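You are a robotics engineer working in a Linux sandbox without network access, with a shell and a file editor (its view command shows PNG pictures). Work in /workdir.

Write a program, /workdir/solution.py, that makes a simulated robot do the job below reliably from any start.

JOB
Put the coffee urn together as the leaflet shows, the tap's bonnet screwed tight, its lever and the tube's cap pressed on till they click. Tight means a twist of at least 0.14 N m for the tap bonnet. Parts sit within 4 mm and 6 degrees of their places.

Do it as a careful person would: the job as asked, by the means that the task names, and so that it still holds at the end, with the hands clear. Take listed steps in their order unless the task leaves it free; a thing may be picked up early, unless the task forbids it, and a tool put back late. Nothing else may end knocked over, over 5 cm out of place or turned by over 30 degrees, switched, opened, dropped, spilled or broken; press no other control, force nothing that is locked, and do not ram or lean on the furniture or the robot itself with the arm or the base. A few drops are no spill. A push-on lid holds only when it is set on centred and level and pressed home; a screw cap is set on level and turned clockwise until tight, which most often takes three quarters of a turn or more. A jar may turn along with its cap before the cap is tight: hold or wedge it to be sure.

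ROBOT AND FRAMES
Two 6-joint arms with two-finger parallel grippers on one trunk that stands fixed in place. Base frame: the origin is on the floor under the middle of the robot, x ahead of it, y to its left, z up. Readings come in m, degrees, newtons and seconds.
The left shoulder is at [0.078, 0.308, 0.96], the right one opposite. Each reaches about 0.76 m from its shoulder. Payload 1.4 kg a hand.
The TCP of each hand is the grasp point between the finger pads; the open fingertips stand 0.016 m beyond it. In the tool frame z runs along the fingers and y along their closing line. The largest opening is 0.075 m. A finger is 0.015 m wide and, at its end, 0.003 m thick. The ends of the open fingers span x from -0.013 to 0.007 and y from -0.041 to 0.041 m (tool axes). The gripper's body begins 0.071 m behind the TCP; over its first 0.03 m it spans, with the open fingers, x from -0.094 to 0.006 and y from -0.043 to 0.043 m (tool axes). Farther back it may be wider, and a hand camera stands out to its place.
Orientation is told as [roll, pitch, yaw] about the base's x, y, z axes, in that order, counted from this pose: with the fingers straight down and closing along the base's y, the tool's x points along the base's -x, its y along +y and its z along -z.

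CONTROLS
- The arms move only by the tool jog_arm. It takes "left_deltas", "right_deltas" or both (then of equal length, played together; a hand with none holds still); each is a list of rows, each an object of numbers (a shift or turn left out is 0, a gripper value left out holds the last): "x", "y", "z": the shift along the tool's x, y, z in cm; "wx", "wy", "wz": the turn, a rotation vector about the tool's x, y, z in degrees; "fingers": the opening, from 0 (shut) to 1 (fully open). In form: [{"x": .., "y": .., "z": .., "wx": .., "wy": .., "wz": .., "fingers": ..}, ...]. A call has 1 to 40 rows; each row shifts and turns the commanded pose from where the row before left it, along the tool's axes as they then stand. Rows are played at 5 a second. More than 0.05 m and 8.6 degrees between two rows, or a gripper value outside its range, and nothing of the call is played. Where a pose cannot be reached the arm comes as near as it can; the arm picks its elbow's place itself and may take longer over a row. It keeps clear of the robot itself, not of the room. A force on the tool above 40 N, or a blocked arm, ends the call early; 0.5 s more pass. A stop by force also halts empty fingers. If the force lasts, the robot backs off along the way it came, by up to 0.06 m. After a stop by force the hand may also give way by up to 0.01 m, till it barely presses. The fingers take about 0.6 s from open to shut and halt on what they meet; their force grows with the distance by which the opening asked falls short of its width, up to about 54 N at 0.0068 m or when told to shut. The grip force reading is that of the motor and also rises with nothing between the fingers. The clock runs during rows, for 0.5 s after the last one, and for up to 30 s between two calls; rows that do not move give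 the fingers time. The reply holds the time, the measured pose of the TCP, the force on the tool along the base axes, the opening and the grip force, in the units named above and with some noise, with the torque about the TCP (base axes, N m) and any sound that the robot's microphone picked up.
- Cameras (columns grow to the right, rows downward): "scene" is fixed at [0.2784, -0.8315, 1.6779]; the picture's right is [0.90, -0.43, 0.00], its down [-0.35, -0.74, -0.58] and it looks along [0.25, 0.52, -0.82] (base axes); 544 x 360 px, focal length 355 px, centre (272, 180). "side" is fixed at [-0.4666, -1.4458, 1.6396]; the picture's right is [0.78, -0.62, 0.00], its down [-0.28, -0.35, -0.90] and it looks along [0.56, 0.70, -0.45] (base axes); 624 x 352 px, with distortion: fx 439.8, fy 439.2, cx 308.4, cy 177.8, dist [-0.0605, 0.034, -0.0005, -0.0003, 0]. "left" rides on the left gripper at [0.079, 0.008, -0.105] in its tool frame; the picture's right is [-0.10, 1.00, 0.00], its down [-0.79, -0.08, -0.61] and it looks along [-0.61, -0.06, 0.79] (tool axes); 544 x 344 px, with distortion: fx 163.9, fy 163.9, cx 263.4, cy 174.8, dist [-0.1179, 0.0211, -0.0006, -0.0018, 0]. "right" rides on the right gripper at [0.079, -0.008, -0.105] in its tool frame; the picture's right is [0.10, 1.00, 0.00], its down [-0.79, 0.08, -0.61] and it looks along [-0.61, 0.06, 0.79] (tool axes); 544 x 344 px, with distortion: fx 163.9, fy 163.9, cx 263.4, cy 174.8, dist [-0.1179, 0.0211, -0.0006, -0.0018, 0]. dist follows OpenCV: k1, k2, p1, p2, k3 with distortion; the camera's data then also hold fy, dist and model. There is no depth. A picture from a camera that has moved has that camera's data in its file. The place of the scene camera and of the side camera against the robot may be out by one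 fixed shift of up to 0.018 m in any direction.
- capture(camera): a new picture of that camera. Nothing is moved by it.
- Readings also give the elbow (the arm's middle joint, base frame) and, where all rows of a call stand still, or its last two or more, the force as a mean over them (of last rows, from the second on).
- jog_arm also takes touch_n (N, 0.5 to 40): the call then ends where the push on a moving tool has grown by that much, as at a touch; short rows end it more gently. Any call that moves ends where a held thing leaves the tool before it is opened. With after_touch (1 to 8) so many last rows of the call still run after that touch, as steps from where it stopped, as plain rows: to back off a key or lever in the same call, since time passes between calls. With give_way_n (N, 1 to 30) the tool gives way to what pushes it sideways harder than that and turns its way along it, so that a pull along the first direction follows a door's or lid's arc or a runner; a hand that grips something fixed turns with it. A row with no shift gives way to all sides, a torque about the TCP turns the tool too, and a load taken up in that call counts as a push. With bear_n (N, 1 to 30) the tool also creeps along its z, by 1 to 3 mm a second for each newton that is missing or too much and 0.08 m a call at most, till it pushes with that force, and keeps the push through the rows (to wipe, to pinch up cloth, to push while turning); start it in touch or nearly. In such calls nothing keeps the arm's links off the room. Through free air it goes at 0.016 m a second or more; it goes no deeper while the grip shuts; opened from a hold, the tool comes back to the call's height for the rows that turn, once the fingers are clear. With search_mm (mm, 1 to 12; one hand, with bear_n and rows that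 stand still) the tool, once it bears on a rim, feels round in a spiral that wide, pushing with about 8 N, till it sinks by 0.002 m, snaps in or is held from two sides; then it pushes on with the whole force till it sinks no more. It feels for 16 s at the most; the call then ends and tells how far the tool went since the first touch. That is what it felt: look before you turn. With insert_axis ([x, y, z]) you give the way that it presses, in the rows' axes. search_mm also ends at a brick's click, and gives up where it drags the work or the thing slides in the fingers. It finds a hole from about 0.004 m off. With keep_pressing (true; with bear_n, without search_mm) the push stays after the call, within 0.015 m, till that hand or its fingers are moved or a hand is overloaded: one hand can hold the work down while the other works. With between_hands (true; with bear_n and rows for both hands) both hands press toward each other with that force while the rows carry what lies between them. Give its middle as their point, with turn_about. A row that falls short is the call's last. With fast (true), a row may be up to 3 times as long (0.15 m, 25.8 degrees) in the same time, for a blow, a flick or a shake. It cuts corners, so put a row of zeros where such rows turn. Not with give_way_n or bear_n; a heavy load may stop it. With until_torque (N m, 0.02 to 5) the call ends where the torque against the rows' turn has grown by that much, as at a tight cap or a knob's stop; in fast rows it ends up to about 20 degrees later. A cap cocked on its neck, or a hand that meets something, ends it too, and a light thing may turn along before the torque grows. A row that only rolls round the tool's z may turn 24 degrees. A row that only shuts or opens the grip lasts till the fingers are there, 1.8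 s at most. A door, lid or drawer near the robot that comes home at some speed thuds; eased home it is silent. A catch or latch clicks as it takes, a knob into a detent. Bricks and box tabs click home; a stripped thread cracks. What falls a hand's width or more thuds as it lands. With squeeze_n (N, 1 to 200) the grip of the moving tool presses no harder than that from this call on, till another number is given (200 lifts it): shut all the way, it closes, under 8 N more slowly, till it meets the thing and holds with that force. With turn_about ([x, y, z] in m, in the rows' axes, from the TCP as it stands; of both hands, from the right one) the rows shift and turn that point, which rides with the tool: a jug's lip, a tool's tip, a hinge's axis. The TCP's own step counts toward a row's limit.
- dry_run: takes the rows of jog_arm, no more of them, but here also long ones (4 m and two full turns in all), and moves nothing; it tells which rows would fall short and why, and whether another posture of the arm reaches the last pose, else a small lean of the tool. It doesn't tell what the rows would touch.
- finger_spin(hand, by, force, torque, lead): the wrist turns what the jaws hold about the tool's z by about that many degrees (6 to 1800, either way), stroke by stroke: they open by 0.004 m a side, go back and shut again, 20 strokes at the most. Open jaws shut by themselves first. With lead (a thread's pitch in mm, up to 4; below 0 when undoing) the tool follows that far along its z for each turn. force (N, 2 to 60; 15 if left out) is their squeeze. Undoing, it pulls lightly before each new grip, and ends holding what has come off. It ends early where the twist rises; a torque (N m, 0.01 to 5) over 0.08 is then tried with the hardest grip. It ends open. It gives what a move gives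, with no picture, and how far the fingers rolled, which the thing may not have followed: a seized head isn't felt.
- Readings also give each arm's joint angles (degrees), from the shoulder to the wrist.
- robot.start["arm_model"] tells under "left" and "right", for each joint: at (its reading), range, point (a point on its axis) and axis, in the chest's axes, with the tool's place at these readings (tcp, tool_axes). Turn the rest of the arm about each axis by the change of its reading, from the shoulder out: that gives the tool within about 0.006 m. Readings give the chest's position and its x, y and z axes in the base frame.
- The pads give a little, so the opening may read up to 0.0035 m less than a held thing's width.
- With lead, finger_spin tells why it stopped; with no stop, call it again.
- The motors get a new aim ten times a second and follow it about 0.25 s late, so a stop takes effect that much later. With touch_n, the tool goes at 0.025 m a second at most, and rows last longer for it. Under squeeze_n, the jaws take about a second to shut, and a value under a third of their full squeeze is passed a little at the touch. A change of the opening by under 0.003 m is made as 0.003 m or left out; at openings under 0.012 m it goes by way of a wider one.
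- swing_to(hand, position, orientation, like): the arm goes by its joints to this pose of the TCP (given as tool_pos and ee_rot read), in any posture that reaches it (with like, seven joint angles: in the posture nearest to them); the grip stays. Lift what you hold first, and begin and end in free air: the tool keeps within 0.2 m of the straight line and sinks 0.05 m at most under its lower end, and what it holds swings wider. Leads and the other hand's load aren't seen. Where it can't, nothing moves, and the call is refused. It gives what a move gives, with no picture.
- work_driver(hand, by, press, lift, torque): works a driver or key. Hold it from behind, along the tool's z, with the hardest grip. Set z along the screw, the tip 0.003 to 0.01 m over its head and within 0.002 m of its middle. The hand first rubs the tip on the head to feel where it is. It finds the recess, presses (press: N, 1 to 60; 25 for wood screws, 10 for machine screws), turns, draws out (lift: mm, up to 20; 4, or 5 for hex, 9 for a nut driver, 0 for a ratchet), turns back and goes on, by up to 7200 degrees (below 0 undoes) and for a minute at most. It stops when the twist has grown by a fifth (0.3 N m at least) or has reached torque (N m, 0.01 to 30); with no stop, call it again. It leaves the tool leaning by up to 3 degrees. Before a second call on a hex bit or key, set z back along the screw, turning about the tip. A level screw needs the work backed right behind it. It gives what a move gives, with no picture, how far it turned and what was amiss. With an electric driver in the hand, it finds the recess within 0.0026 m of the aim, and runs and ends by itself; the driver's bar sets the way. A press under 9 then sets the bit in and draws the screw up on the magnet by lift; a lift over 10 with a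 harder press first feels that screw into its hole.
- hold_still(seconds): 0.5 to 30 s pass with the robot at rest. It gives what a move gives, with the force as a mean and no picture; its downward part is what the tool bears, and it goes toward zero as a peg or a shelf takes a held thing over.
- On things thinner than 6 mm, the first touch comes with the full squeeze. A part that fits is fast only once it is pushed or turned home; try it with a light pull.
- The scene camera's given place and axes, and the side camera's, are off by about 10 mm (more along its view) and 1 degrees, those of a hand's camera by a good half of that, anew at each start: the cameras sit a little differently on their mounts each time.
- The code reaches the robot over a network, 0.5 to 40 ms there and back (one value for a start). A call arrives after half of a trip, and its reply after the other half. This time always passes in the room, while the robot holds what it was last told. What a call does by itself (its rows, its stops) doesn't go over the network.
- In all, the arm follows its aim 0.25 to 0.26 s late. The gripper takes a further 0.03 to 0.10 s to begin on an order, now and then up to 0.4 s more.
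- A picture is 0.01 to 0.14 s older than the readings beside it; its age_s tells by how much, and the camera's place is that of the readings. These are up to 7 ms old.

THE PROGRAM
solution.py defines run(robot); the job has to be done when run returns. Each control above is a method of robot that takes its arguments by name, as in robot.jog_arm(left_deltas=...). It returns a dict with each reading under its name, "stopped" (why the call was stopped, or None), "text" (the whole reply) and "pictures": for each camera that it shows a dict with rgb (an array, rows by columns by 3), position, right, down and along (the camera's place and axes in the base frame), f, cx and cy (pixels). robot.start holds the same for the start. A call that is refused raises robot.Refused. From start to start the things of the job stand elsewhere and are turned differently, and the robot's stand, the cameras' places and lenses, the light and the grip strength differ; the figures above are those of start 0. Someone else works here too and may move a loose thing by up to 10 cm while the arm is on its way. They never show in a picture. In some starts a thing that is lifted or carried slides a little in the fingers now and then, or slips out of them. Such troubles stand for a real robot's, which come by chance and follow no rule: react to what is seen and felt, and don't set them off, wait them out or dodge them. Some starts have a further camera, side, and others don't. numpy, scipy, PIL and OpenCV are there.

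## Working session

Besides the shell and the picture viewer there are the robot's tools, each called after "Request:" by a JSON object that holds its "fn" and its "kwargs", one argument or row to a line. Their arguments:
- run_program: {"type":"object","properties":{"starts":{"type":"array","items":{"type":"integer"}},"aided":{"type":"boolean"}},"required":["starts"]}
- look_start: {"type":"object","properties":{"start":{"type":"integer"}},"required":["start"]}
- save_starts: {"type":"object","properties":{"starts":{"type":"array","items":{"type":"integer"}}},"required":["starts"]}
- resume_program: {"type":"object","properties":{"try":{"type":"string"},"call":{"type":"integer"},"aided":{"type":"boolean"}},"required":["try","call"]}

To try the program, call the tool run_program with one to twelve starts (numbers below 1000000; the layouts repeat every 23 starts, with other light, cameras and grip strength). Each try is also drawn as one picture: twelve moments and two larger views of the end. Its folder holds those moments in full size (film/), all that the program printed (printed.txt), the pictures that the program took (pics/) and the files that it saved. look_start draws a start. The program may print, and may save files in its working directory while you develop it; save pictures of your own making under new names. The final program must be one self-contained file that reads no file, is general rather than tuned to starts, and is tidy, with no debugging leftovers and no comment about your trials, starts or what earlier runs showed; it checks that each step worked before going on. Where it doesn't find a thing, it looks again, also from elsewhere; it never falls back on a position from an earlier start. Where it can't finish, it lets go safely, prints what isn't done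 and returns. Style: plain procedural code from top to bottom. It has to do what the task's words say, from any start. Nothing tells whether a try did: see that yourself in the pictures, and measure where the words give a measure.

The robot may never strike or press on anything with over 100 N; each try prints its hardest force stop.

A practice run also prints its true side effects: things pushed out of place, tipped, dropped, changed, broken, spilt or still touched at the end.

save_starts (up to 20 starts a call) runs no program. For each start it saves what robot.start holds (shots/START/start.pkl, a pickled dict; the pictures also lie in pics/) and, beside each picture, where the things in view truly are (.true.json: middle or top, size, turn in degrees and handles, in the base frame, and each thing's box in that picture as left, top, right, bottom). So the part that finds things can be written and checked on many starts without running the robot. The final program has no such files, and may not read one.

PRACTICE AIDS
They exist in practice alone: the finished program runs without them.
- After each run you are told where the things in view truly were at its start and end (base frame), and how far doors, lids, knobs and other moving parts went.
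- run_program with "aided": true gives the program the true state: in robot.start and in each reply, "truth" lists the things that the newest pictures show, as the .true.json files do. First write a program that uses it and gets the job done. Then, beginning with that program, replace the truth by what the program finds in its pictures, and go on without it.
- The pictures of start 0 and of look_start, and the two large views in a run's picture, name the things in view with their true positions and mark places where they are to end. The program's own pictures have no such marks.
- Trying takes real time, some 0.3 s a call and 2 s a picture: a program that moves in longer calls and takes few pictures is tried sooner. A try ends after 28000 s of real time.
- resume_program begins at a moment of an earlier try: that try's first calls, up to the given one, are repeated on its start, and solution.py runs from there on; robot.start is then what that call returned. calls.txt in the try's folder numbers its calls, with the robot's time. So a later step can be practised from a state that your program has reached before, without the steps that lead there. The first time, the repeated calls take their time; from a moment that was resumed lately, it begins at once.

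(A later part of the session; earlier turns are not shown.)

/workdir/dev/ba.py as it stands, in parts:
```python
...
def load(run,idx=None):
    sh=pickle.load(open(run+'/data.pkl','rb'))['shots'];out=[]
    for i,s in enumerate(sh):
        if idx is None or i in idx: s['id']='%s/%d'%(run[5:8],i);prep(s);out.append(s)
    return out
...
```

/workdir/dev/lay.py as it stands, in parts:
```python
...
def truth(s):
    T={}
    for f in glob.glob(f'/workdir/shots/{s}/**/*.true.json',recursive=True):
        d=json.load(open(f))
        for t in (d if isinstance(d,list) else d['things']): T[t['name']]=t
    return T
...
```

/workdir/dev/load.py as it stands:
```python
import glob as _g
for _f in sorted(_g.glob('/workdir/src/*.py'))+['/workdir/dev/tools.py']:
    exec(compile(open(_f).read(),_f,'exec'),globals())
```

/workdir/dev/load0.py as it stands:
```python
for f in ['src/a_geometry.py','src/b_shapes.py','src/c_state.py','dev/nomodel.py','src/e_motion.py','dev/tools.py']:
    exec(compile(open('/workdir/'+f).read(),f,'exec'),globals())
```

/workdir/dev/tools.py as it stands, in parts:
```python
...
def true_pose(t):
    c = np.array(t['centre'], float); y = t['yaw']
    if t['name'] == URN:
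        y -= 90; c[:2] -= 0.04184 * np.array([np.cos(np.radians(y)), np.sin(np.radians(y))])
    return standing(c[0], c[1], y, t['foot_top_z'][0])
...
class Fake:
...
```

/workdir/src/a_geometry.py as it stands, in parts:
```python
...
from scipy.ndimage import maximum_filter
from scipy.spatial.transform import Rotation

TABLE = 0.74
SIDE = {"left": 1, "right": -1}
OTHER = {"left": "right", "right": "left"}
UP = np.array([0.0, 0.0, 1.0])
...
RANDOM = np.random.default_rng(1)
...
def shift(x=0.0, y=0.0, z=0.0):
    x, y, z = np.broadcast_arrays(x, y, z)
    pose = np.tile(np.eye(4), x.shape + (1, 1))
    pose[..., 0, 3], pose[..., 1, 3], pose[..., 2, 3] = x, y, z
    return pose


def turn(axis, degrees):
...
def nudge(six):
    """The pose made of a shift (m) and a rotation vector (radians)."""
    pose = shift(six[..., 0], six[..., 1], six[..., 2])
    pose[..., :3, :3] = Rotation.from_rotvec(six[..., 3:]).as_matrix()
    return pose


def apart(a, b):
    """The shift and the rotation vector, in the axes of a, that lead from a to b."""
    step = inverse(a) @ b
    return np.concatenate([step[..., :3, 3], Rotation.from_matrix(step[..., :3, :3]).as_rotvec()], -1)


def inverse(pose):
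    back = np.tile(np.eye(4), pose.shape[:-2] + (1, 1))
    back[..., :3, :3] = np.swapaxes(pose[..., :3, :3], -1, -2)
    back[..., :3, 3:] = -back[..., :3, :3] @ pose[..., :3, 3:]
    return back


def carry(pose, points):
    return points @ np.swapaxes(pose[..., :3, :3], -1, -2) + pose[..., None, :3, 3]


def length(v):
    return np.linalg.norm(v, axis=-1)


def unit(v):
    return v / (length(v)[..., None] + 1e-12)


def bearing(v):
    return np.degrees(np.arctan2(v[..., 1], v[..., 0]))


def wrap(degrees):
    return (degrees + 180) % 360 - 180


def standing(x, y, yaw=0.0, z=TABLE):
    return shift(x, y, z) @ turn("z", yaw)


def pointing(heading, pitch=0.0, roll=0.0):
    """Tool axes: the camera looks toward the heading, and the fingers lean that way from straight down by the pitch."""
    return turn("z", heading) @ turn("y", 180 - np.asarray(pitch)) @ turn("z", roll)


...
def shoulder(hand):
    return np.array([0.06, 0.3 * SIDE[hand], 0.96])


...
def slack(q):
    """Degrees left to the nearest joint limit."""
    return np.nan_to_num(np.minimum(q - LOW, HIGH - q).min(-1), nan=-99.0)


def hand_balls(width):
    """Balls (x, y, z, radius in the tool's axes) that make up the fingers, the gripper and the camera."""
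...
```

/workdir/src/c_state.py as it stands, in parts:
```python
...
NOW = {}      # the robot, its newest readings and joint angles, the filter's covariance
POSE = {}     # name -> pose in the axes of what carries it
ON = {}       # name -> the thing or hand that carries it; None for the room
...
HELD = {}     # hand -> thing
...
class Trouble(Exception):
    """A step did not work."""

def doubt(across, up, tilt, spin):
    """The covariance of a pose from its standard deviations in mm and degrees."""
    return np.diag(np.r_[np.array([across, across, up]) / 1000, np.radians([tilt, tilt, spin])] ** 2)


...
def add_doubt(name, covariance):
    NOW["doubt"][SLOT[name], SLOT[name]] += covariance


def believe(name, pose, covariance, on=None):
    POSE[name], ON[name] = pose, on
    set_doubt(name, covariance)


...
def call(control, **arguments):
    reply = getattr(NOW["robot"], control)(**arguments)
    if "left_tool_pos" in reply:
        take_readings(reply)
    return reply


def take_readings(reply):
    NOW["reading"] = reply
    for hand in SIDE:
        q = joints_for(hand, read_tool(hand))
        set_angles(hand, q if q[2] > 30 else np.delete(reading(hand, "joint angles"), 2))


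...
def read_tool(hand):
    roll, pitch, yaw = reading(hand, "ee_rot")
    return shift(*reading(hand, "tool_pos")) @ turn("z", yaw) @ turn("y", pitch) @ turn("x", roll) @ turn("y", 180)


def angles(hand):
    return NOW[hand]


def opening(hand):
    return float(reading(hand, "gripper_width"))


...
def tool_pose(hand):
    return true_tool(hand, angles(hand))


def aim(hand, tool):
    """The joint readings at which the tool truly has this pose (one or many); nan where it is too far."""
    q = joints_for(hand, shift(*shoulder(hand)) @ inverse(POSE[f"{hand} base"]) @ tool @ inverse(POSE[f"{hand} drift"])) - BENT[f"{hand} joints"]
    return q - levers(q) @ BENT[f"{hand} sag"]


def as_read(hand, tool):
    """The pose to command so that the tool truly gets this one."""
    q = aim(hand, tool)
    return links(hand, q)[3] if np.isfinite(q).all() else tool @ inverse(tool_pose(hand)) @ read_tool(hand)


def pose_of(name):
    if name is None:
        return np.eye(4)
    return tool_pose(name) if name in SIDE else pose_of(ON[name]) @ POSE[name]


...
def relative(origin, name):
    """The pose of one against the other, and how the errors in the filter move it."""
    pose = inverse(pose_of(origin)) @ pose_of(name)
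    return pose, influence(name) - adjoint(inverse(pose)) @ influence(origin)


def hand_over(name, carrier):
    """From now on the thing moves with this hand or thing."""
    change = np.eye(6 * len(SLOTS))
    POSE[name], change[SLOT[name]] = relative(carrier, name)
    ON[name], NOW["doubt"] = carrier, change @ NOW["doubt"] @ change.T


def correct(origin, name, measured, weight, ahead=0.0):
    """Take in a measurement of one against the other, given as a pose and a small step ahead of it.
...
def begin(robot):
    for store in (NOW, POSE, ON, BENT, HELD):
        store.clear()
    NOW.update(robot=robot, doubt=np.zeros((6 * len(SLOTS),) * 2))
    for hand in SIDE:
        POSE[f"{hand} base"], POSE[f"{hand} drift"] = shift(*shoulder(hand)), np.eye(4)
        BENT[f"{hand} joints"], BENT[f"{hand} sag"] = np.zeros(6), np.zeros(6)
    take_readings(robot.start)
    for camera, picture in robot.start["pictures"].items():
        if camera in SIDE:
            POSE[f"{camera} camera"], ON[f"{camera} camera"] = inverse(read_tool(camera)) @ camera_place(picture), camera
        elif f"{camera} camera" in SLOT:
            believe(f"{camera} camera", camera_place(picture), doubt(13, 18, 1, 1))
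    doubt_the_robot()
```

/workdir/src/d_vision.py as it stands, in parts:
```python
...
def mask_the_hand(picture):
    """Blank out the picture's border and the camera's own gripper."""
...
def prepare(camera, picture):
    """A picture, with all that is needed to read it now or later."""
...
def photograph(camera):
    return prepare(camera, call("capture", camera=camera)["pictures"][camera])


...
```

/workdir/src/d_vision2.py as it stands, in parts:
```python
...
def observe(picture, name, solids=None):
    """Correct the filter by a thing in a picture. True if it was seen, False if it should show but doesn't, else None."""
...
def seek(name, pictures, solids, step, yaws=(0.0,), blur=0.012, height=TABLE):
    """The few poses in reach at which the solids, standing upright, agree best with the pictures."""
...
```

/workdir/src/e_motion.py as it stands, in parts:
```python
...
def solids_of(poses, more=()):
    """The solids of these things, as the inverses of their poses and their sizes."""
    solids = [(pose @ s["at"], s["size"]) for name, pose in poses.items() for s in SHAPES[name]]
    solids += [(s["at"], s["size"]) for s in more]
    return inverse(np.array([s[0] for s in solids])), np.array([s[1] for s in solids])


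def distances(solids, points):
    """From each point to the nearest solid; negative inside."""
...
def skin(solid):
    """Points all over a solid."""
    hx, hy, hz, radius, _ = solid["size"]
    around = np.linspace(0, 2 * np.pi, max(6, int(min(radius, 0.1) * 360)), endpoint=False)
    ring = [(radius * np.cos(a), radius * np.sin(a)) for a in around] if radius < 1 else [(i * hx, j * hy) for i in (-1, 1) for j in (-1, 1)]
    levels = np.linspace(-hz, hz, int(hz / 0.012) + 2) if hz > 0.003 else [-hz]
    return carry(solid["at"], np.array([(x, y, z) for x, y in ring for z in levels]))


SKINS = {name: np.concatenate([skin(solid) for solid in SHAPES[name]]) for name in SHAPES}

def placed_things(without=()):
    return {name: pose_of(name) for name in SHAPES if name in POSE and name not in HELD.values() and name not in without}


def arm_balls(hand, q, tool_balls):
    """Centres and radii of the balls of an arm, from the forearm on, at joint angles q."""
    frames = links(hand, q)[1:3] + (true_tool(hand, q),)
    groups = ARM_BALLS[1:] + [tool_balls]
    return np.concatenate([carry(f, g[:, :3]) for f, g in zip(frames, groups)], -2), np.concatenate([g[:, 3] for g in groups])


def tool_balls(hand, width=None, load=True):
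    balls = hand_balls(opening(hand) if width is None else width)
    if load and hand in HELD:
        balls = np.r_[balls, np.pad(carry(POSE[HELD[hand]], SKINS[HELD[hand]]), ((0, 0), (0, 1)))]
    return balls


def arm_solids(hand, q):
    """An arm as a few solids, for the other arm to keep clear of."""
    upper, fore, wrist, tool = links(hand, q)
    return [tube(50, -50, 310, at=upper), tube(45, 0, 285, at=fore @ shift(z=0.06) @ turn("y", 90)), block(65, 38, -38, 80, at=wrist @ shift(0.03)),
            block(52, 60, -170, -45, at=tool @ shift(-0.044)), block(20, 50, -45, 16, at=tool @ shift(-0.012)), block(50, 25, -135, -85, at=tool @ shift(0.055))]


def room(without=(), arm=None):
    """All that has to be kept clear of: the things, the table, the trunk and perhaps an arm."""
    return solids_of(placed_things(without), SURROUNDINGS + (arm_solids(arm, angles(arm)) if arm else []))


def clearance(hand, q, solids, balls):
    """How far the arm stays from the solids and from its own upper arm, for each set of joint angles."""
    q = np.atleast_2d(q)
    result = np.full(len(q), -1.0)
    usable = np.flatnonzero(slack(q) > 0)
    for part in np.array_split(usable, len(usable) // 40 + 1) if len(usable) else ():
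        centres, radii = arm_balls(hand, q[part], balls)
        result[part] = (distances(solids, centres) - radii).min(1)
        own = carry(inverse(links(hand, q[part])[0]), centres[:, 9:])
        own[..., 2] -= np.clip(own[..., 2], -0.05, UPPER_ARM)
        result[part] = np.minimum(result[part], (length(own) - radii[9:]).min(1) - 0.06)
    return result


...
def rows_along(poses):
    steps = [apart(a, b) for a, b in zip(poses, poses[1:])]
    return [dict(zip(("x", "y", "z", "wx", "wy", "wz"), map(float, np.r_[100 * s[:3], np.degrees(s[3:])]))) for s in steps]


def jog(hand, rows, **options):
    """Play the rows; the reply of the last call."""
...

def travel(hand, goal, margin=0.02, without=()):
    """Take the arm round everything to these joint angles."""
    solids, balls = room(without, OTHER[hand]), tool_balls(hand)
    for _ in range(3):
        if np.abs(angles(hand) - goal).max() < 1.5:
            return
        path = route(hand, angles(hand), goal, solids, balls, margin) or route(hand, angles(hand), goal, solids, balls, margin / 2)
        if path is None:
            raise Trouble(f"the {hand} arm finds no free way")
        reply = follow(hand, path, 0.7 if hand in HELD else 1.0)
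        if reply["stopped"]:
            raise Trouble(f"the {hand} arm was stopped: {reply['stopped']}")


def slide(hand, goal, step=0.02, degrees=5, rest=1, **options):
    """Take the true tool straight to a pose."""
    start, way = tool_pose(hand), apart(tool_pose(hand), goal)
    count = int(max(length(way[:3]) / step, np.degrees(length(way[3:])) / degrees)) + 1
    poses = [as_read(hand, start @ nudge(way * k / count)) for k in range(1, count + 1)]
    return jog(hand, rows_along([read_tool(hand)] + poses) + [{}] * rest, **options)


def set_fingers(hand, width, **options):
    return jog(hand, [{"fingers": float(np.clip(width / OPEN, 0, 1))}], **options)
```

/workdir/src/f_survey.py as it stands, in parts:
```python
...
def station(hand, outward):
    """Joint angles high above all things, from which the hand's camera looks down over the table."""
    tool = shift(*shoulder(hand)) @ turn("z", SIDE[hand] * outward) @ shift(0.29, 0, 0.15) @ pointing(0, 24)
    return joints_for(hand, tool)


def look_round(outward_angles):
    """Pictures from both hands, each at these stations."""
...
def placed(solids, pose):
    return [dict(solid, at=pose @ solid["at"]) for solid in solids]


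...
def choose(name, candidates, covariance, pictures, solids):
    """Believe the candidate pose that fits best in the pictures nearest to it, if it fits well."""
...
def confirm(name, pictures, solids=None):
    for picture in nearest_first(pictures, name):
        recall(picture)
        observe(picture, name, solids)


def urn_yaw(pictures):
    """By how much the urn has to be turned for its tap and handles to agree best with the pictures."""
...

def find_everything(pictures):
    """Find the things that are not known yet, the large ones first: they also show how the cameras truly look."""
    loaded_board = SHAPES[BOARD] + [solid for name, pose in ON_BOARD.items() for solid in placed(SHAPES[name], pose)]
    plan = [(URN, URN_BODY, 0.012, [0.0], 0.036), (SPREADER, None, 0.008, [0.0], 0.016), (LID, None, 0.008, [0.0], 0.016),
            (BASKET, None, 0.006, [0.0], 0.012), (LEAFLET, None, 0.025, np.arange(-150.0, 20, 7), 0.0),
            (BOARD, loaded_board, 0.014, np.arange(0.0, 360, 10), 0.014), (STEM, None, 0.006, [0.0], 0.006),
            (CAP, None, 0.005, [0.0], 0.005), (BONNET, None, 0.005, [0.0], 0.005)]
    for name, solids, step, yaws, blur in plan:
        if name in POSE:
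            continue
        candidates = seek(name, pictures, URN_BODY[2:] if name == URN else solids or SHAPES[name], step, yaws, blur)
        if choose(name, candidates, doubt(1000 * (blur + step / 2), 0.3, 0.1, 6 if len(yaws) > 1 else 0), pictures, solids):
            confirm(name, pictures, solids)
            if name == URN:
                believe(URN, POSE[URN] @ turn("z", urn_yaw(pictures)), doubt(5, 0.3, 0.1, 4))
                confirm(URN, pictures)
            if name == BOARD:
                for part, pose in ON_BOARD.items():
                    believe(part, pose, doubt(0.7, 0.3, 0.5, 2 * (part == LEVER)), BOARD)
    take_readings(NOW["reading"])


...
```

```bash
cd /workdir; cp -r src /tmp/src_bak1; python3 - <<'E'
p='src/e_motion.py'; s=open(p).read()
s=s.replace('''    around = np.linspace(0, 2 * np.pi, max(6, int(min(radius, 0.1) * 360)), endpoint=False)
''','''    around = np.linspace(0, 2 * np.pi, max(6, int(min(radius, 0.1) * 360)), endpoint=False)
''')
a=s.index('def placed_things'); b=s.index('def arm_balls')
s=s[:a]+'''def placed_things():
    return {name: pose_of(name) for name in SHAPES if name in POSE and name not in HELD.values()}


'''+s[b:]
a=s.index('def room('); b=s.index('def clearance')
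s=s[:a]+'''def room(changes=(), arm=None):
    """All that has to be kept clear of: the things (some perhaps elsewhere, or None for away), the table, the trunk and an arm."""
    poses = {name: pose for name, pose in dict(placed_things(), **dict(changes)).items() if pose is not None}
    return solids_of(poses, SURROUNDINGS + (arm_solids(arm, angles(arm)) if arm else []))


'''+s[b:]
s=s.replace('''def travel(hand, goal, margin=0.02, without=()):
    """Take the arm round everything to these joint angles."""
    solids, balls = room(without, OTHER[hand]), tool_balls(hand)
''','''def travel(hand, goal, margin=0.02):
    """Take the arm round everything to these joint angles."""
    solids, balls = room(arm=OTHER[hand]), tool_balls(hand)
    if slack(goal) <= 0:
        raise Trouble(f"the {hand} arm does not reach")
''')
s=s.replace('''def set_fingers(''','''def glide(hand, goal, step=0.02):
    """Slide through what should be free air."""
    reply = slide(hand, goal, step)
    if reply["stopped"]:
        raise Trouble(f"the {hand} hand was stopped: {reply['stopped']}")


def lower(hand, goal):
    """Take the tool gently down to a pose, or as far as it goes."""
    left = np.inf
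    for _ in range(4):
        slide(hand, goal, 0.004, touch_n=6)
        before, left = left, (tool_pose(hand) - goal)[2, 3]
        if left < 0.0015 or before - left < 0.001:
            break


def set_fingers(''')
open(p,'w').write(s)

p='src/c_state.py'; s=open(p).read()
s=s.replace('''    if "left_tool_pos" in reply:
        take_readings(reply)
''','''    if "left_tool_pos" in reply:
        take_readings(reply)
    NOW["clicks"] += any(line.startswith("heard") and ("snap" in line or "click" in line) for line in reply["text"].splitlines())
''').replace("NOW.update(robot=robot, doubt","NOW.update(robot=robot, clicks=0, doubt")
open(p,'w').write(s)

p='src/f_survey.py'; s=open(p).read()
a=s.index('def find_everything')
s=s[:a]+'''LOADED_BOARD = SHAPES[BOARD] + [solid for name, pose in ON_BOARD.items() for solid in placed(SHAPES[name], pose)]
# How a thing is sought: the grid's step, how far two pictures may differ about its place (m), and the turns to try.
SEARCH = {URN: (0.012, 0.036, [0.0]), SPREADER: (0.008, 0.016, [0.0]), LID: (0.008, 0.016, [0.0]), BASKET: (0.006, 0.012, [0.0]),
          LEAFLET: (0.025, 0.0, np.arange(-150.0, 20, 7)), BOARD: (0.014, 0.014, np.arange(0.0, 360, 10)), STEM: (0.006, 0.006, [0.0]),
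          CAP: (0.005, 0.005, [0.0]), BONNET: (0.005, 0.005, [0.0])}


def find(name, pictures):
    step, blur, yaws = SEARCH[name]
    solids = {URN: URN_BODY, BOARD: LOADED_BOARD}.get(name, SHAPES[name])
    candidates = seek(name, pictures, URN_BODY[2:] if name == URN else solids, step, yaws, blur)
    if choose(name, candidates, doubt(1000 * (blur + step / 2), 0.3, 0.1, 6 if len(yaws) > 1 else 0), pictures, solids):
        confirm(name, pictures, solids)
        if name == URN:
            believe(URN, POSE[URN] @ turn("z", urn_yaw(pictures)), doubt(5, 0.3, 0.1, 4))
            confirm(URN, pictures)
        if name == BOARD:
            for part, pose in ON_BOARD.items():
                believe(part, pose, doubt(0.7, 0.3, 0.5, 2 * (part == LEVER)), BOARD)
    take_readings(NOW["reading"])


def find_all(names, pictures=()):
    """Find these things, the large ones first: they also show how the cameras truly look. Look again from elsewhere if need be."""
    pictures = list(pictures)
    for stations in ([-40, 0, 45], [-20, 20, 70], [-50, -10, 35]):
        pictures += look_round(stations) + [photograph("scene")]
        for name in names:
            if name not in POSE:
                find(name, pictures)
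        if all(name in POSE for name in names):
            return


def survey():
    pictures = [prepare(hand, NOW["robot"].start["pictures"][hand]) for hand in SIDE]
    for picture, hand in zip(pictures, SIDE):
        observe(picture, hand)
        mask_the_hand(picture)
    find_all(list(SEARCH), pictures)
    note_the_table()


def note_the_table():
    """The table is known to be there between the things that stand on it."""
    points = np.concatenate([carry(pose, SKINS[name]) for name, pose in placed_things().items()])
    NOW["table"] = ConvexHull(points[points[:, 2] < TABLE + 0.03, :2]).equations


def on_table(points):
    """How far within the table's known part the points lie."""
    return -(points[..., :2] @ NOW["table"][:, :2].T + NOW["table"][:, 2]).max(-1)


def look(hand, *first):
    """Take a picture with the hand's camera and correct the filter by all that it shows, these things first."""
    picture = photograph(hand)
    if hand in HELD:
        add_doubt(HELD[hand], doubt(0.3, 0.4, 0.4, 0))
    names = list(first) + [name for name in SHAPES if name in POSE and name not in first + (LEAFLET,) and ON[name] != URN]
    return {name: observe(picture, name) for name in names}
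'''
open(p,'w').write(s)
p='src/a_geometry.py'; s=open(p).read()
s=s.replace("from scipy.spatial.transform","from scipy.spatial import ConvexHull\nfrom scipy.spatial.transform")
open(p,'w').write(s)
E
cat > src/g_handle.py <<'E'


# ---------------------------------------------------------------- taking hold

# Where the pads hold a thing: height on its axis, its width there, how far beyond the TCP (mm); and the squeeze (N).
GRIPS = {PLUNGER: (48, 9.2, 9, 25), SPRING: (11.5, 15.6, 11, 15), BONNET: (11.5, 42.5, 11, 20), LEVER: (11, 19.4, 11, 50), GLASS: (169, 12, 10, 12),
         CAP: (16, 29.2, 8, 50), STEM: (181, 9.8, 7, 50), BASKET: (62, 16, 7, 50), SPREADER: (13.5, 28, 12, 40), LID: (41, 33.8, 9, 50)}
PITCHES, HEADINGS = np.arange(0.0, 81, 5), np.arange(0.0, 360, 10)


def grip(name, heading, pitch):
    """The tool's pose in the axes of a thing that it holds."""
    height, _, beyond, _ = GRIPS[name]
    return shift(z=height / 1000) @ pointing(heading, pitch) @ shift(0.002, 0, -beyond / 1000)


def all_holds(name):
    """By pitch and heading."""
    return grip(name, HEADINGS[None, :], PITCHES[:, None])


def gape(name):
    """The opening with which the fingers go round a thing."""
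    return GRIPS[name][1] / 1000 + 0.016


def backed(tool, distance):
    """The tool drawn back, half along the fingers and half upward."""
    result = tool.copy()
    result[..., :3, 3] += distance * unit(UP - tool[..., :3, 2])
    return result


def ease(hand, tools, solids, width):
    """How comfortably the arm passes through each row of tool poses: up to 2, and below 0 where it cannot."""
    q = aim(hand, tools)
    joints = slack(q).min(-1)
    merit, able = np.full(joints.shape, -1.0), joints > 3
    if able.any():
        balls = hand_balls(width)
        far = length(balls[:, :3]) > 0.045 + width / 4
        body, tips = (clearance(hand, q[able].reshape(-1, 6), solids, b).reshape(-1, q.shape[-2]).min(1) for b in (balls[far], balls[~far]))
        twist = (np.abs(q[able][:, 0, 4] - 90) + np.abs(q[able][:, 0, 5])) / 1000
        merit[able] = np.where((body > 0.004) & (tips > 0.001), np.minimum(joints[able] / 25, 1) + np.minimum(body / 0.025, 1) - twist, -1)
    return merit


def ease_of_taking(hand, name, pose, holds):
    """For a thing that stands at this pose."""
    tools = pose @ holds
    return ease(hand, np.stack([tools, shift(z=0.035) @ tools, backed(tools, 0.045)], -3), room({name: pose}), gape(name))


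def clear_for(hand):
    """The other arm goes out of the way."""
    travel(OTHER[hand], station(OTHER[hand], 45))


def approach(hand, name, hold, width):
    """Go, looking twice on the way, till the open fingers stand round a thing."""
    def goal():
        return pose_of(name) @ hold

    clear_for(hand)
    set_fingers(hand, width)
    views = aim(hand, np.array([backed(goal(), far) @ turn("y", -more) for far in (0.13, 0.1, 0.07) for more in (0, 15)] + [backed(goal(), 0.045)]))
    travel(hand, views[np.argmax(np.minimum(clearance(hand, views, room(), tool_balls(hand)), 0.02))])
    expect(hand, name)
    travel(hand, aim(hand, backed(goal(), 0.04)), 0.01)
    expect(hand, name)
    glide(hand, backed(goal(), 0.008))
    glide(hand, goal())


def expect(hand, name):
    if not look(hand, name)[name]:
        raise Missing(name)


def seat_in_fingers(hand, name):
    """The pads have centred the thing and set it square to their closing line."""
    hand_over(name, hand)
    HELD[hand], height = name, GRIPS[name][0] / 1000
    closing = POSE[name][1, :3]
    lean = unit(np.cross(UP, closing))
    centred = POSE[name] @ shift(z=height) @ nudge(np.r_[0, 0, 0, -closing[2] * lean]) @ shift(z=-height)
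    centred[1, 3] = 0
    fixed = np.array([np.r_[closing, 0, 0, 0] / 0.0002, np.r_[0, 0, 0, lean] / 0.005])
    add_doubt(name, doubt(0.5, 0.5, 1, 0) + 400 * np.linalg.pinv(fixed.T @ fixed))
    correct(hand, name, centred, fixed.T @ fixed)


def check_hold(hand):
    if abs(1000 * opening(hand) - GRIPS[HELD[hand]][1] + 1) > 4:
        raise Missing(HELD[hand])


def take(hand, name, hold):
    approach(hand, name, hold, gape(name))
    set_fingers(hand, 0, squeeze_n=GRIPS[name][3])
    seat_in_fingers(hand, name)
    check_hold(hand)
    glide(hand, shift(z=0.035) @ tool_pose(hand), 0.012)
    check_hold(hand)
    look(hand, name)


def let_go(hand, carrier):
    name = HELD.pop(hand)
    hand_over(name, carrier)
    set_fingers(hand, gape(name))
    glide(hand, backed(tool_pose(hand), 0.045))


def upright(pose):
    return standing(pose[0, 3], pose[1, 3], bearing(pose[:, 0]))


def set_down(hand, spot):
    """Stand the held thing on the table."""
    name = HELD[hand]
    spins = spot @ turn("z", HEADINGS)
    spot = spins[np.argmax([ease_of_taking(hand, name, pose, inverse(POSE[name])[None])[0] for pose in spins])]
    travel(hand, aim(hand, shift(z=0.035) @ spot @ inverse(POSE[name])))
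    check_hold(hand)
    look(hand, name)
    glide(hand, shift(z=0.008) @ spot @ inverse(POSE[name]))
    lower(hand, shift(z=-0.002) @ spot @ inverse(POSE[name]))
    let_go(hand, None)
    believe(name, upright(POSE[name]), doubt(4, 0.3, 0.1, 0))
    expect(hand, name)


def free_spots(name, hands, keep_off=()):
    """Places on the table for a thing, the best first: far from all others and from the balls to keep off, and handy for these hands."""
    radius = length(SKINS[name][:, :2]).max()
    spots = standing(*np.mgrid[0:1:0.02, -1:1:0.02].reshape(2, -1))
    reach = np.array([length(spots[:, :2, 3] - shoulder(hand)[:2]) for hand in hands])
    usable = (on_table(spots[:, :3, 3]) > radius - 0.01) & (reach.min(0) > 0.27) & (reach.max(0) < 0.62)
    spots, reach = spots[usable], reach[:, usable]
    axis = spots[:, None, :3, 3] + UP * np.array([0.01, 0.06, 0.11])[:, None]
    others = solids_of({other: pose for other, pose in placed_things().items() if other != name})
    gap = distances(others, axis).min(1)
    for ball in keep_off:
        gap = np.minimum(gap, length(axis - ball[:3]).min(1) - ball[3])
    gap -= max(radius + 0.012, 0.04)
    order = np.argsort(np.abs(reach - 0.44).max(0) - 4 * np.minimum(gap, 0.05))
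    return spots[order[gap[order] > 0]]


def set_aside(name, also_for=(), keep_off=()):
    """Move a thing to a free place, where these hands can take it too."""
    for hand in sorted(SIDE, key=lambda hand: length(pose_of(name)[:3, 3] - shoulder(hand))):
        taking = ease_of_taking(hand, name, pose_of(name), all_holds(name))
        for spot in free_spots(name, {hand, *also_for}, keep_off)[:12] if taking.max() > 0 else ():
            merit = np.minimum(taking, ease_of_taking(hand, name, spot, all_holds(name)).max(1, keepdims=True)) + 0.1 * taking
            if merit.max() > 0.5:
                take(hand, name, all_holds(name).reshape(-1, 4, 4)[merit.argmax()])
                return set_down(hand, spot)
    raise Trouble(f"there is no way to move the {name}")
E
cat > src/h_put.py <<'E'


# ---------------------------------------------------------------- putting in

# Where a part ends, in the urn's axes; how far above that it meets its guide, and how far above it is let go or worked home (mm).
SEATS = {PLUNGER: (TAP @ shift(z=0.078), 36, 2), SPRING: (TAP @ shift(z=0.097), 35, 18), BONNET: (TAP @ shift(z=0.1025), 29.5, 5),
         LEVER: (TAP @ shift(z=0.1205), 11.5, 1), GLASS: (GAUGE @ shift(z=0.083), 164, 8), CAP: (GAUGE @ shift(z=0.236), 22, 1),
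         STEM: (shift(z=0.053), 15, 2), BASKET: (shift(z=0.1656), 77, 5), SPREADER: (shift(z=0.228), 15, 3), LID: (shift(z=0.255), 8, 0)}
THREAD = 0.002


def ease_of_putting(hand, name, holds):
    """For holds given as the tool's pose in the axes of the seat."""
    seat, mouth, free = SEATS[name]
    low, high = (pose_of(URN) @ seat @ shift(z=up / 1000) @ holds for up in (free, mouth + 20))
    return ease(hand, np.stack([low, high, backed(low, 0.045)], -3), room({name: None}), GRIPS[name][1] / 1000 + 0.012)


def ease_by_spin(hand):
    """For the part in the hand, turned on its seat by each of the HEADINGS."""
    name = HELD[hand]
    merit = ease_of_putting(hand, name, turn("z", HEADINGS) @ inverse(POSE[name]))
    return np.where((name != LEVER) | (HEADINGS % 180 == 0), merit, -1)


def best_hold(hand, name):
    """How well the hand can both take the part and put it in, how well it can do the latter alone, and the hold for it."""
    holds = all_holds(name)
    taking, putting = ease_of_taking(hand, name, pose_of(name), holds), ease_of_putting(hand, name, holds)
    if name == BONNET:
        putting = np.minimum(putting, (putting > 1).sum(1, keepdims=True) / 8)
    putting = np.maximum(putting, np.roll(putting, len(HEADINGS) // 2, 1)) if name == LEVER else putting.max(1, keepdims=True)
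    merit = np.minimum(taking, putting) + 0.1 * (taking + putting) - 0.005 * np.abs(PITCHES[:, None] - 30)
    return merit.max(), putting.max(), holds.reshape(-1, 4, 4)[merit.argmax()]


def over_seat(name, spin, up):
    """The tool's pose that holds the part so many mm over its seat."""
    return pose_of(URN) @ SEATS[name][0] @ turn("z", spin) @ shift(z=up / 1000) @ inverse(POSE[name])


def off_seat(name):
    """Where the part is against its seat, in mm."""
    return 1000 * (inverse(SEATS[name][0]) @ relative(URN, name)[0])[:3, 3]


def downward(hand):
    """Straight down, in the tool's axes."""
    return [float(v) for v in -tool_pose(hand)[2, :3]]


def press_home(hand):
    """Press harder and harder till it clicks."""
    clicks = NOW["clicks"]
    for force in (8, 13, 18, 23, 27):
        jog(hand, [{}] * 4, bear_n=force, insert_axis=downward(hand))
        if NOW["clicks"] > clicks:
            return True
    return False


def orbit(hand, name, degrees, drop=0.0, **options):
    """Swing the hand round the thing's upright axis; gives the degrees that it went, and why it stopped."""
    start, count = tool_pose(hand), int(abs(degrees) / 8) + 1
    axis = shift(*pose_of(name)[:3, 3])
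    poses = [as_read(hand, axis @ turn("z", degrees * k / count) @ shift(z=-drop * k / count) @ inverse(axis) @ start) for k in range(1, count + 1)]
    reply = jog(hand, rows_along([read_tool(hand)] + poses) + [{}], **options)
    return wrap(bearing((tool_pose(hand) @ inverse(start))[:, 0]) - degrees / 2) + degrees / 2, reply["stopped"]


def screw_tight(hand, spin):
    """Turn the bonnet clockwise, stroke by stroke, till the twist stops the hand twice running."""
    free = ease_by_spin(hand)
    free = np.roll(free, -int(spin / 10)) > 0.6 * free.max()
    left, right = 10 * (np.argmin(free[:10].tolist() + [False]) - 1), 10 * np.argmin(free[:-10:-1].tolist() + [False])
    at, total, stops = 0.0, 0.0, 0
    while total < 1800:
        went, stopped = orbit(hand, BONNET, -right - at, THREAD * (right + at) / 360, until_torque=0.2)
        at, total = at + went, total - went
        stops = (stops + 1 if went > -30 else 1) if stopped else 0
        if stops >= 2:
            return True
        set_fingers(hand, gape(BONNET))
        at += orbit(hand, BONNET, left - at)[0]
        glide(hand, over_seat(BONNET, spin + at, max(0, 5.7 - 1000 * THREAD * total / 360)))
        set_fingers(hand, 0, squeeze_n=GRIPS[BONNET][3])
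    return False


def put_in(hand):
    name, merit = HELD[hand], ease_by_spin(hand)
    spin, (seat, mouth, free) = HEADINGS[merit.argmax()], SEATS[name]
    if merit.max() < 0:
        raise Trouble(f"the {name} cannot be put in as it is held")
    travel(hand, aim(hand, over_seat(name, spin, mouth + 20)))
    for aside in ((0, 0), (0, 0), (-0.0015, 0), (0.0015, 0), (0, 0.0015), (0, -0.0015)):
        for up in (12, 7, 3):
            check_hold(hand)
            look(hand, name, URN)
            glide(hand, shift(*aside) @ over_seat(name, spin, mouth + up))
        lower(hand, shift(*aside) @ over_seat(name, spin, free))
        look(hand, name, URN)
        if name in (LEVER, CAP):
            done = press_home(hand)
        else:
            done = off_seat(name)[2] < free + 4 and (name != BONNET or screw_tight(hand, spin))
        if done:
            let_go(hand, URN)
            believe(name, seat @ turn("z", spin), doubt(1, 1, 1, 0), URN)
            return
        glide(hand, shift(z=(mouth + 20 - off_seat(name)[2]) / 1000) @ tool_pose(hand), 0.006)
    raise Trouble(f"the {name} does not go in")
E
cat > src/i_urn.py <<'E'


# ---------------------------------------------------------------- bringing the urn within reach
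#
# Held by its tap or a handle, the urn slides like a trailer: it rolls toward the hand and turns about a point beyond its axis.

# The places to hold it by: the point, the width there (mm), and the headings that the hand may have.
URN_GRIPS = [((165, 0, 98), 30.6, range(90, 271, 15))] + [((0, 123 * s, 215), 10.6, (0, 180)) for s in (-1, 1)] \
    + [((x, 109 * s, 215), 10.6, (-90 * s,)) for s in (-1, 1) for x in (-31, 31)]
URN_BULK = np.array([(0, 0, 20, 95), (125, 0, 80, 15), (165, 0, 70, 25), (0, -110, 215, 35), (0, 110, 215, 35)]) / 1000
WORK_ROOM = np.array([(0, 0, 20, 105), (165, 0, 50, 50), (190, 0, 150, 75), (0, -110, 215, 45), (0, 110, 215, 45)]) / 1000
HAND_BULK = np.array([(-5, 0, -25, 25), (-50, 0, -88, 52), (-44, 0, -150, 40), (75, 0, -110, 30)]) / 1000
# How far from the shoulder a part's seat may lie for easy work, and how far round the urn (degrees).
HANDY = {PLUNGER: (0.55, 85), SPRING: (0.55, 85), BONNET: (0.53, 85), LEVER: (0.55, 85), GLASS: (0.6, 110), CAP: (0.56, 110),
         STEM: (0.58, 180), BASKET: (0.57, 180), SPREADER: (0.56, 180), LID: (0.6, 180)}


def urn_holds():
    """The holds that keep the hand clear of the urn itself, with the pose of the point that it turns about, and the width."""
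    own, result = solids_of({name: pose_of(name) for name in POSE if name == URN or ON.get(name) == URN}), []
    for point, width, headings in URN_GRIPS:
        point, balls = np.array(point) / 1000, hand_balls(width / 1000 + 0.016)
        pivot = turn("z", bearing(point)) @ shift(-0.08 ** 2 / length(point[:2]))
        holds = shift(*point) @ pointing(np.array(headings, float)[:, None], np.arange(10.0, 71, 10)) @ shift(0.002, 0, -0.008)
        holds = holds.reshape(-1, 4, 4)
        gaps = (distances(own, carry(pose_of(URN) @ holds, balls[:, :3])) - balls[:, 3]).min(1)
        result += [(hold, pivot, width / 1000) for hold in holds[gaps > 0.004]]
    return map(np.array, zip(*result))


def awkwardness(poses, parts):
    """What it costs, counted in strokes, to fit these parts with the urn at each pose."""
    total = 100 * np.maximum(0.09 - on_table(poses[:, :3, 3]), 0)
    for name in parts:
        seats, (far, round_), costs = (poses @ SEATS[name][0])[:, :2, 3], HANDY[name], []
        fetch = {hand: length(pose_of(name)[:2, 3] - shoulder(hand)[:2]) for hand in SIDE}
        for hand in SIDE:
            reach = length(seats - shoulder(hand)[:2])
            behind = np.abs(wrap(bearing(seats - poses[:, :2, 3]) - bearing(shoulder(hand) - poses[:, :3, 3]))) - round_
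            handed = fetch[hand] > max(0.64, min(fetch.values()))
            costs.append((np.maximum(np.abs(reach - far + 0.13) - 0.13, 0) / 0.025) ** 2 + (np.maximum(behind, 0) / 15) ** 2
                         + handed * (20 if name in ON_BOARD else 2))
        total = total + np.min(costs, 0)
    return total


def plan_strokes(parts):
    """The cheapest of many random series of strokes: for each the hand, the hold, its width and the urn's poses; and the things in their way."""
    holds, pivots, widths = urn_holds()
    things = [name for name in placed_things() if name != URN and ON[name] != URN]
    prices = np.array([2.0 if name in GRIPS and ON[name] is None else 50.0 for name in things])

    def in_the_way(poses, balls):
        points = carry(poses, balls[:, :3])
        return np.stack([(distances(solids_of({name: pose_of(name)}), points) - balls[:, 3]).min(-1) < 0.012 for name in things], -1)

    start, count, steps = pose_of(URN)[None], 30000, 8
    ends, costs, blocked, series = start, np.zeros(1), np.zeros((1, len(things)), bool), [[]]
    best = awkwardness(start, parts)[0], [], blocked[0]
    for _ in range(3):
        before, k, hands = RANDOM.integers(len(ends), size=count), RANDOM.integers(len(holds), size=count), RANDOM.choice(list(SIDE), count)
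        turns = np.linspace(*RANDOM.normal(0, 9, (2, count)), steps, axis=1)
        pulls, yaws = RANDOM.uniform(0, 0.03, (count, 1)), np.cumsum(turns, 1)
        x, y = (np.cumsum(pulls * f(np.radians(yaws - turns / 2)), 1) for f in (np.cos, np.sin))
        paths = (ends[before] @ pivots[k])[:, None] @ standing(*np.pad([x, y, yaws], ((0, 0), (0, 0), (1, 0))), 0) @ inverse(pivots[k])[:, None]
        tools, able = paths @ holds[k, None], np.zeros((count, steps + 1), bool)
        for hand in SIDE:
            able[hands == hand] = slack(aim(hand, tools[hands == hand])) > 8
            able[hands == hand, 0] &= slack(aim(hand, backed(tools[hands == hand, 0], 0.045))) > 5
        keep = able.all(1)
        if not keep.any():
            break
        before, k, hands, paths, tools = before[keep], k[keep], hands[keep], paths[keep], tools[keep]
        blocked = blocked[before] | in_the_way(paths[:, 1:], URN_BULK).any(1) | in_the_way(tools, HAND_BULK).any(1)
        costs = costs[before] + 1 + length(np.diff(tools[..., :3, 3], axis=1)).sum(1)
        series = [series[b] + [(hand, holds[i], widths[i], path)] for b, hand, i, path in zip(before, hands, k, paths)]
        at_last = blocked | in_the_way(paths[:, -1], WORK_ROOM)
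        totals = costs + at_last @ prices + awkwardness(paths[:, -1], parts)
        if totals.min() < best[0]:
            best = totals.min(), series[totals.argmin()], at_last[totals.argmin()]
        keep = np.argsort(totals + 50 * (costs + blocked @ prices + 1 > best[0]))[:300]
        ends, costs, blocked, series = paths[keep, -1], costs[keep], blocked[keep], [series[i] for i in keep]
    return best[1], [name for name, hit in zip(things, best[2]) if hit]


def haul(hand, hold, width, path):
    """Slide the urn through these poses."""
    path = inverse(pose_of(URN)) @ path
    approach(hand, URN, hold, width + 0.016)
    set_fingers(hand, 0, squeeze_n=30)
    if abs(opening(hand) - width) < 0.005:
        start, tool = pose_of(URN), tool_pose(hand)
        path = [a @ nudge(share * apart(a, b)) for a, b in zip(path, path[1:]) for share in (1 / 3, 2 / 3, 1)]
        jog(hand, rows_along([read_tool(hand)] + [as_read(hand, start @ pose @ inverse(start) @ tool) for pose in path]) + [{}])
        POSE[URN] = upright(tool_pose(hand) @ inverse(tool) @ start)
        add_doubt(URN, doubt(10, 0.3, 0.1, 6))
    set_fingers(hand, width + 0.016)
    look(hand, URN)
    glide(hand, backed(tool_pose(hand), 0.045))
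    expect(hand, URN)


def bring_urn_near(parts):
    """Slide and turn the urn till the hands can fit these parts, and first move what is in its way."""
    for _ in range(10):
        strokes, in_the_way = plan_strokes(parts)
        if not strokes:
            return
        if in_the_way:
            balls = [(path, URN_BULK) for _, _, _, path in strokes] + [(path @ hold, HAND_BULK) for _, hold, _, path in strokes]
            balls += [(strokes[-1][3][-1:], WORK_ROOM)]
            set_aside(in_the_way[0], keep_off=[np.r_[point, ball[3]] for poses, group in balls for points in carry(poses, group[:, :3])
                                               for point, ball in zip(points, group)])
        else:
            haul(*strokes[0])
E
cat > src/j_main.py <<'E'


# ---------------------------------------------------------------- the job

def fetch(name):
    """Take a part so that it can be put in; gives the hand."""
    for _ in range(3):
        options = {hand: best_hold(hand, name) for hand in SIDE}
        hand = max(SIDE, key=lambda hand: options[hand][0])
        if options[hand][0] > 0.3:
            take(hand, name, options[hand][2])
            return hand
        hand = max(SIDE, key=lambda hand: options[hand][1])
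        if options[hand][1] > 0.5:
            set_aside(name, [hand])
        else:
            bring_urn_near([part for part in SEATS if ON[part] != URN])
    raise Trouble(f"the {name} cannot be taken so that it goes in")


def run(robot):
    begin(robot)
    survey()
    bring_urn_near(list(SEATS))
    for name in SEATS:
        put_in(fetch(name))
E
python3 - <<'E'
p='/workdir/src/c_state.py'; s=open(p).read()
s=s.replace('''def doubt(across''','''class Missing(Trouble):
    """The thing named is not where it was thought to be."""


def doubt(across''',1)
open(p,'w').write(s)
E
cat > dev/mk_lay.py <<'E'
exec(open('/workdir/dev/load.py').read())
import sys; sys.path.insert(0,'dev'); from lay import truth
out={}
for s in range(23):
    st=pickle.load(open(f'shots/{s}/start.pkl','rb')); begin(Fake(st)); T={**truth(s+23 if s<17 else s),**truth(s)}
    P=[prepare(c,p) for c,p in st['pictures'].items()]
    for n,t in T.items():
        if n in SHAPES and n not in ON_BOARD: believe(n,true_pose(t),doubt(.5,.2,.1,.5))
    L={n:POSE[n].copy() for n in SHAPES if n in POSE}
    for n in (URN,SPREADER,LID,BASKET): confirm(n,P)
    find(LEAFLET,P)
    if LEAFLET in POSE: L[LEAFLET]=POSE[LEAFLET]
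    print(s,len(L),np.round(L[LEAFLET][:2,3],2) if LEAFLET in L else None, bearing(L[LEAFLET][:,0]) if LEAFLET in L else None, 'board yaw',bearing(L[BOARD][:,0]), np.round(carry(inverse(L[BOARD]),true_pose(T[GLASS])[None,:3,3]),3))
    out[s]=L
pickle.dump(out,open('dev/layouts.pkl','wb'))
E
time python3 dev/mk_lay.py
```

```text
0 9 [ 0.85 -0.43] -101.90478704488096 board yaw -96.00000000000001 [[0.084 0.001 0.004]]
1 9 [ 0.81 -0.38] -88.19792595808752 board yaw -70.0 [[ 0.085 -0.001  0.004]]
2 9 [ 0.74 -0.39] -89.25864740406355 board yaw -99.0 [[ 0.085 -0.001  0.004]]
3 9 [ 0.71 -0.39] -91.83055690577302 board yaw -93.0 [[0.085 0.    0.004]]
4 9 [ 0.78 -0.23] -89.1258994779605 board yaw -85.0 [[ 0.085 -0.     0.004]]
5 9 [ 0.74 -0.27] -89.79563734713625 board yaw -86.0 [[0.085 0.    0.004]]
6 9 [ 0.77 -0.53] -78.68945043782266 board yaw -99.0 [[0.085 0.    0.004]]
7 9 [ 0.85 -0.28] -82.50757927947703 board yaw -73.0 [[ 0.084 -0.001  0.004]]
8 9 [ 0.82 -0.25] -82.17105755189614 board yaw -96.00000000000001 [[ 0.086 -0.001  0.004]]
9 9 [ 0.79 -0.43] -92.50265142746764 board yaw -110.0 [[0.085 0.    0.004]]
10 9 [ 0.69 -0.53] -94.33369020834333 board yaw -90.0 [[0.085 0.    0.004]]
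11 9 [ 0.84 -0.52] -81.10857774968493 board yaw -55.0 [[0.085 0.001 0.004]]
12 9 [ 0.94 -0.3 ] -81.88638982602143 board yaw -82.0 [[0.085 0.    0.004]]
13 9 [0.83 0.22] -41.06016843814921 board yaw -51.0 [[0.085 0.    0.004]]
14 9 [ 0.83 -0.34] -97.13760578524534 board yaw -90.0 [[0.085 0.001 0.004]]
15 9 [ 0.86 -0.43] -94.43600702656583 board yaw -59.00000000000001 [[0.085 0.    0.004]]
16 9 [ 0.74 -0.54] -91.19764432785173 board yaw -98.0 [[ 0.085 -0.     0.004]]
17 9 [ 0.74 -0.53] -98.48405880429728 board yaw -90.0 [[0.085 0.    0.004]]
18 9 [ 0.8  -0.35] -96.70033344938119 board yaw -92.0 [[ 0.085 -0.     0.004]]
19 9 [ 0.88 -0.46] -86.24349001006115 board yaw -97.0 [[ 0.085 -0.001  0.004]]
20 9 [ 0.75 -0.46] -94.10969630661776 board yaw -69.0 [[0.085 0.001 0.004]]
21 9 [ 0.76 -0.54] -100.62739427343092 board yaw -89.0 [[0.085 0.001 0.004]]
22 9 [ 0.73 -0.48] -93.33633920165137 board yaw -102.0 [[0.085 0.001 0.004]]
real	1m4.984s
user	1m21.767s
sys	0m0.629s
```

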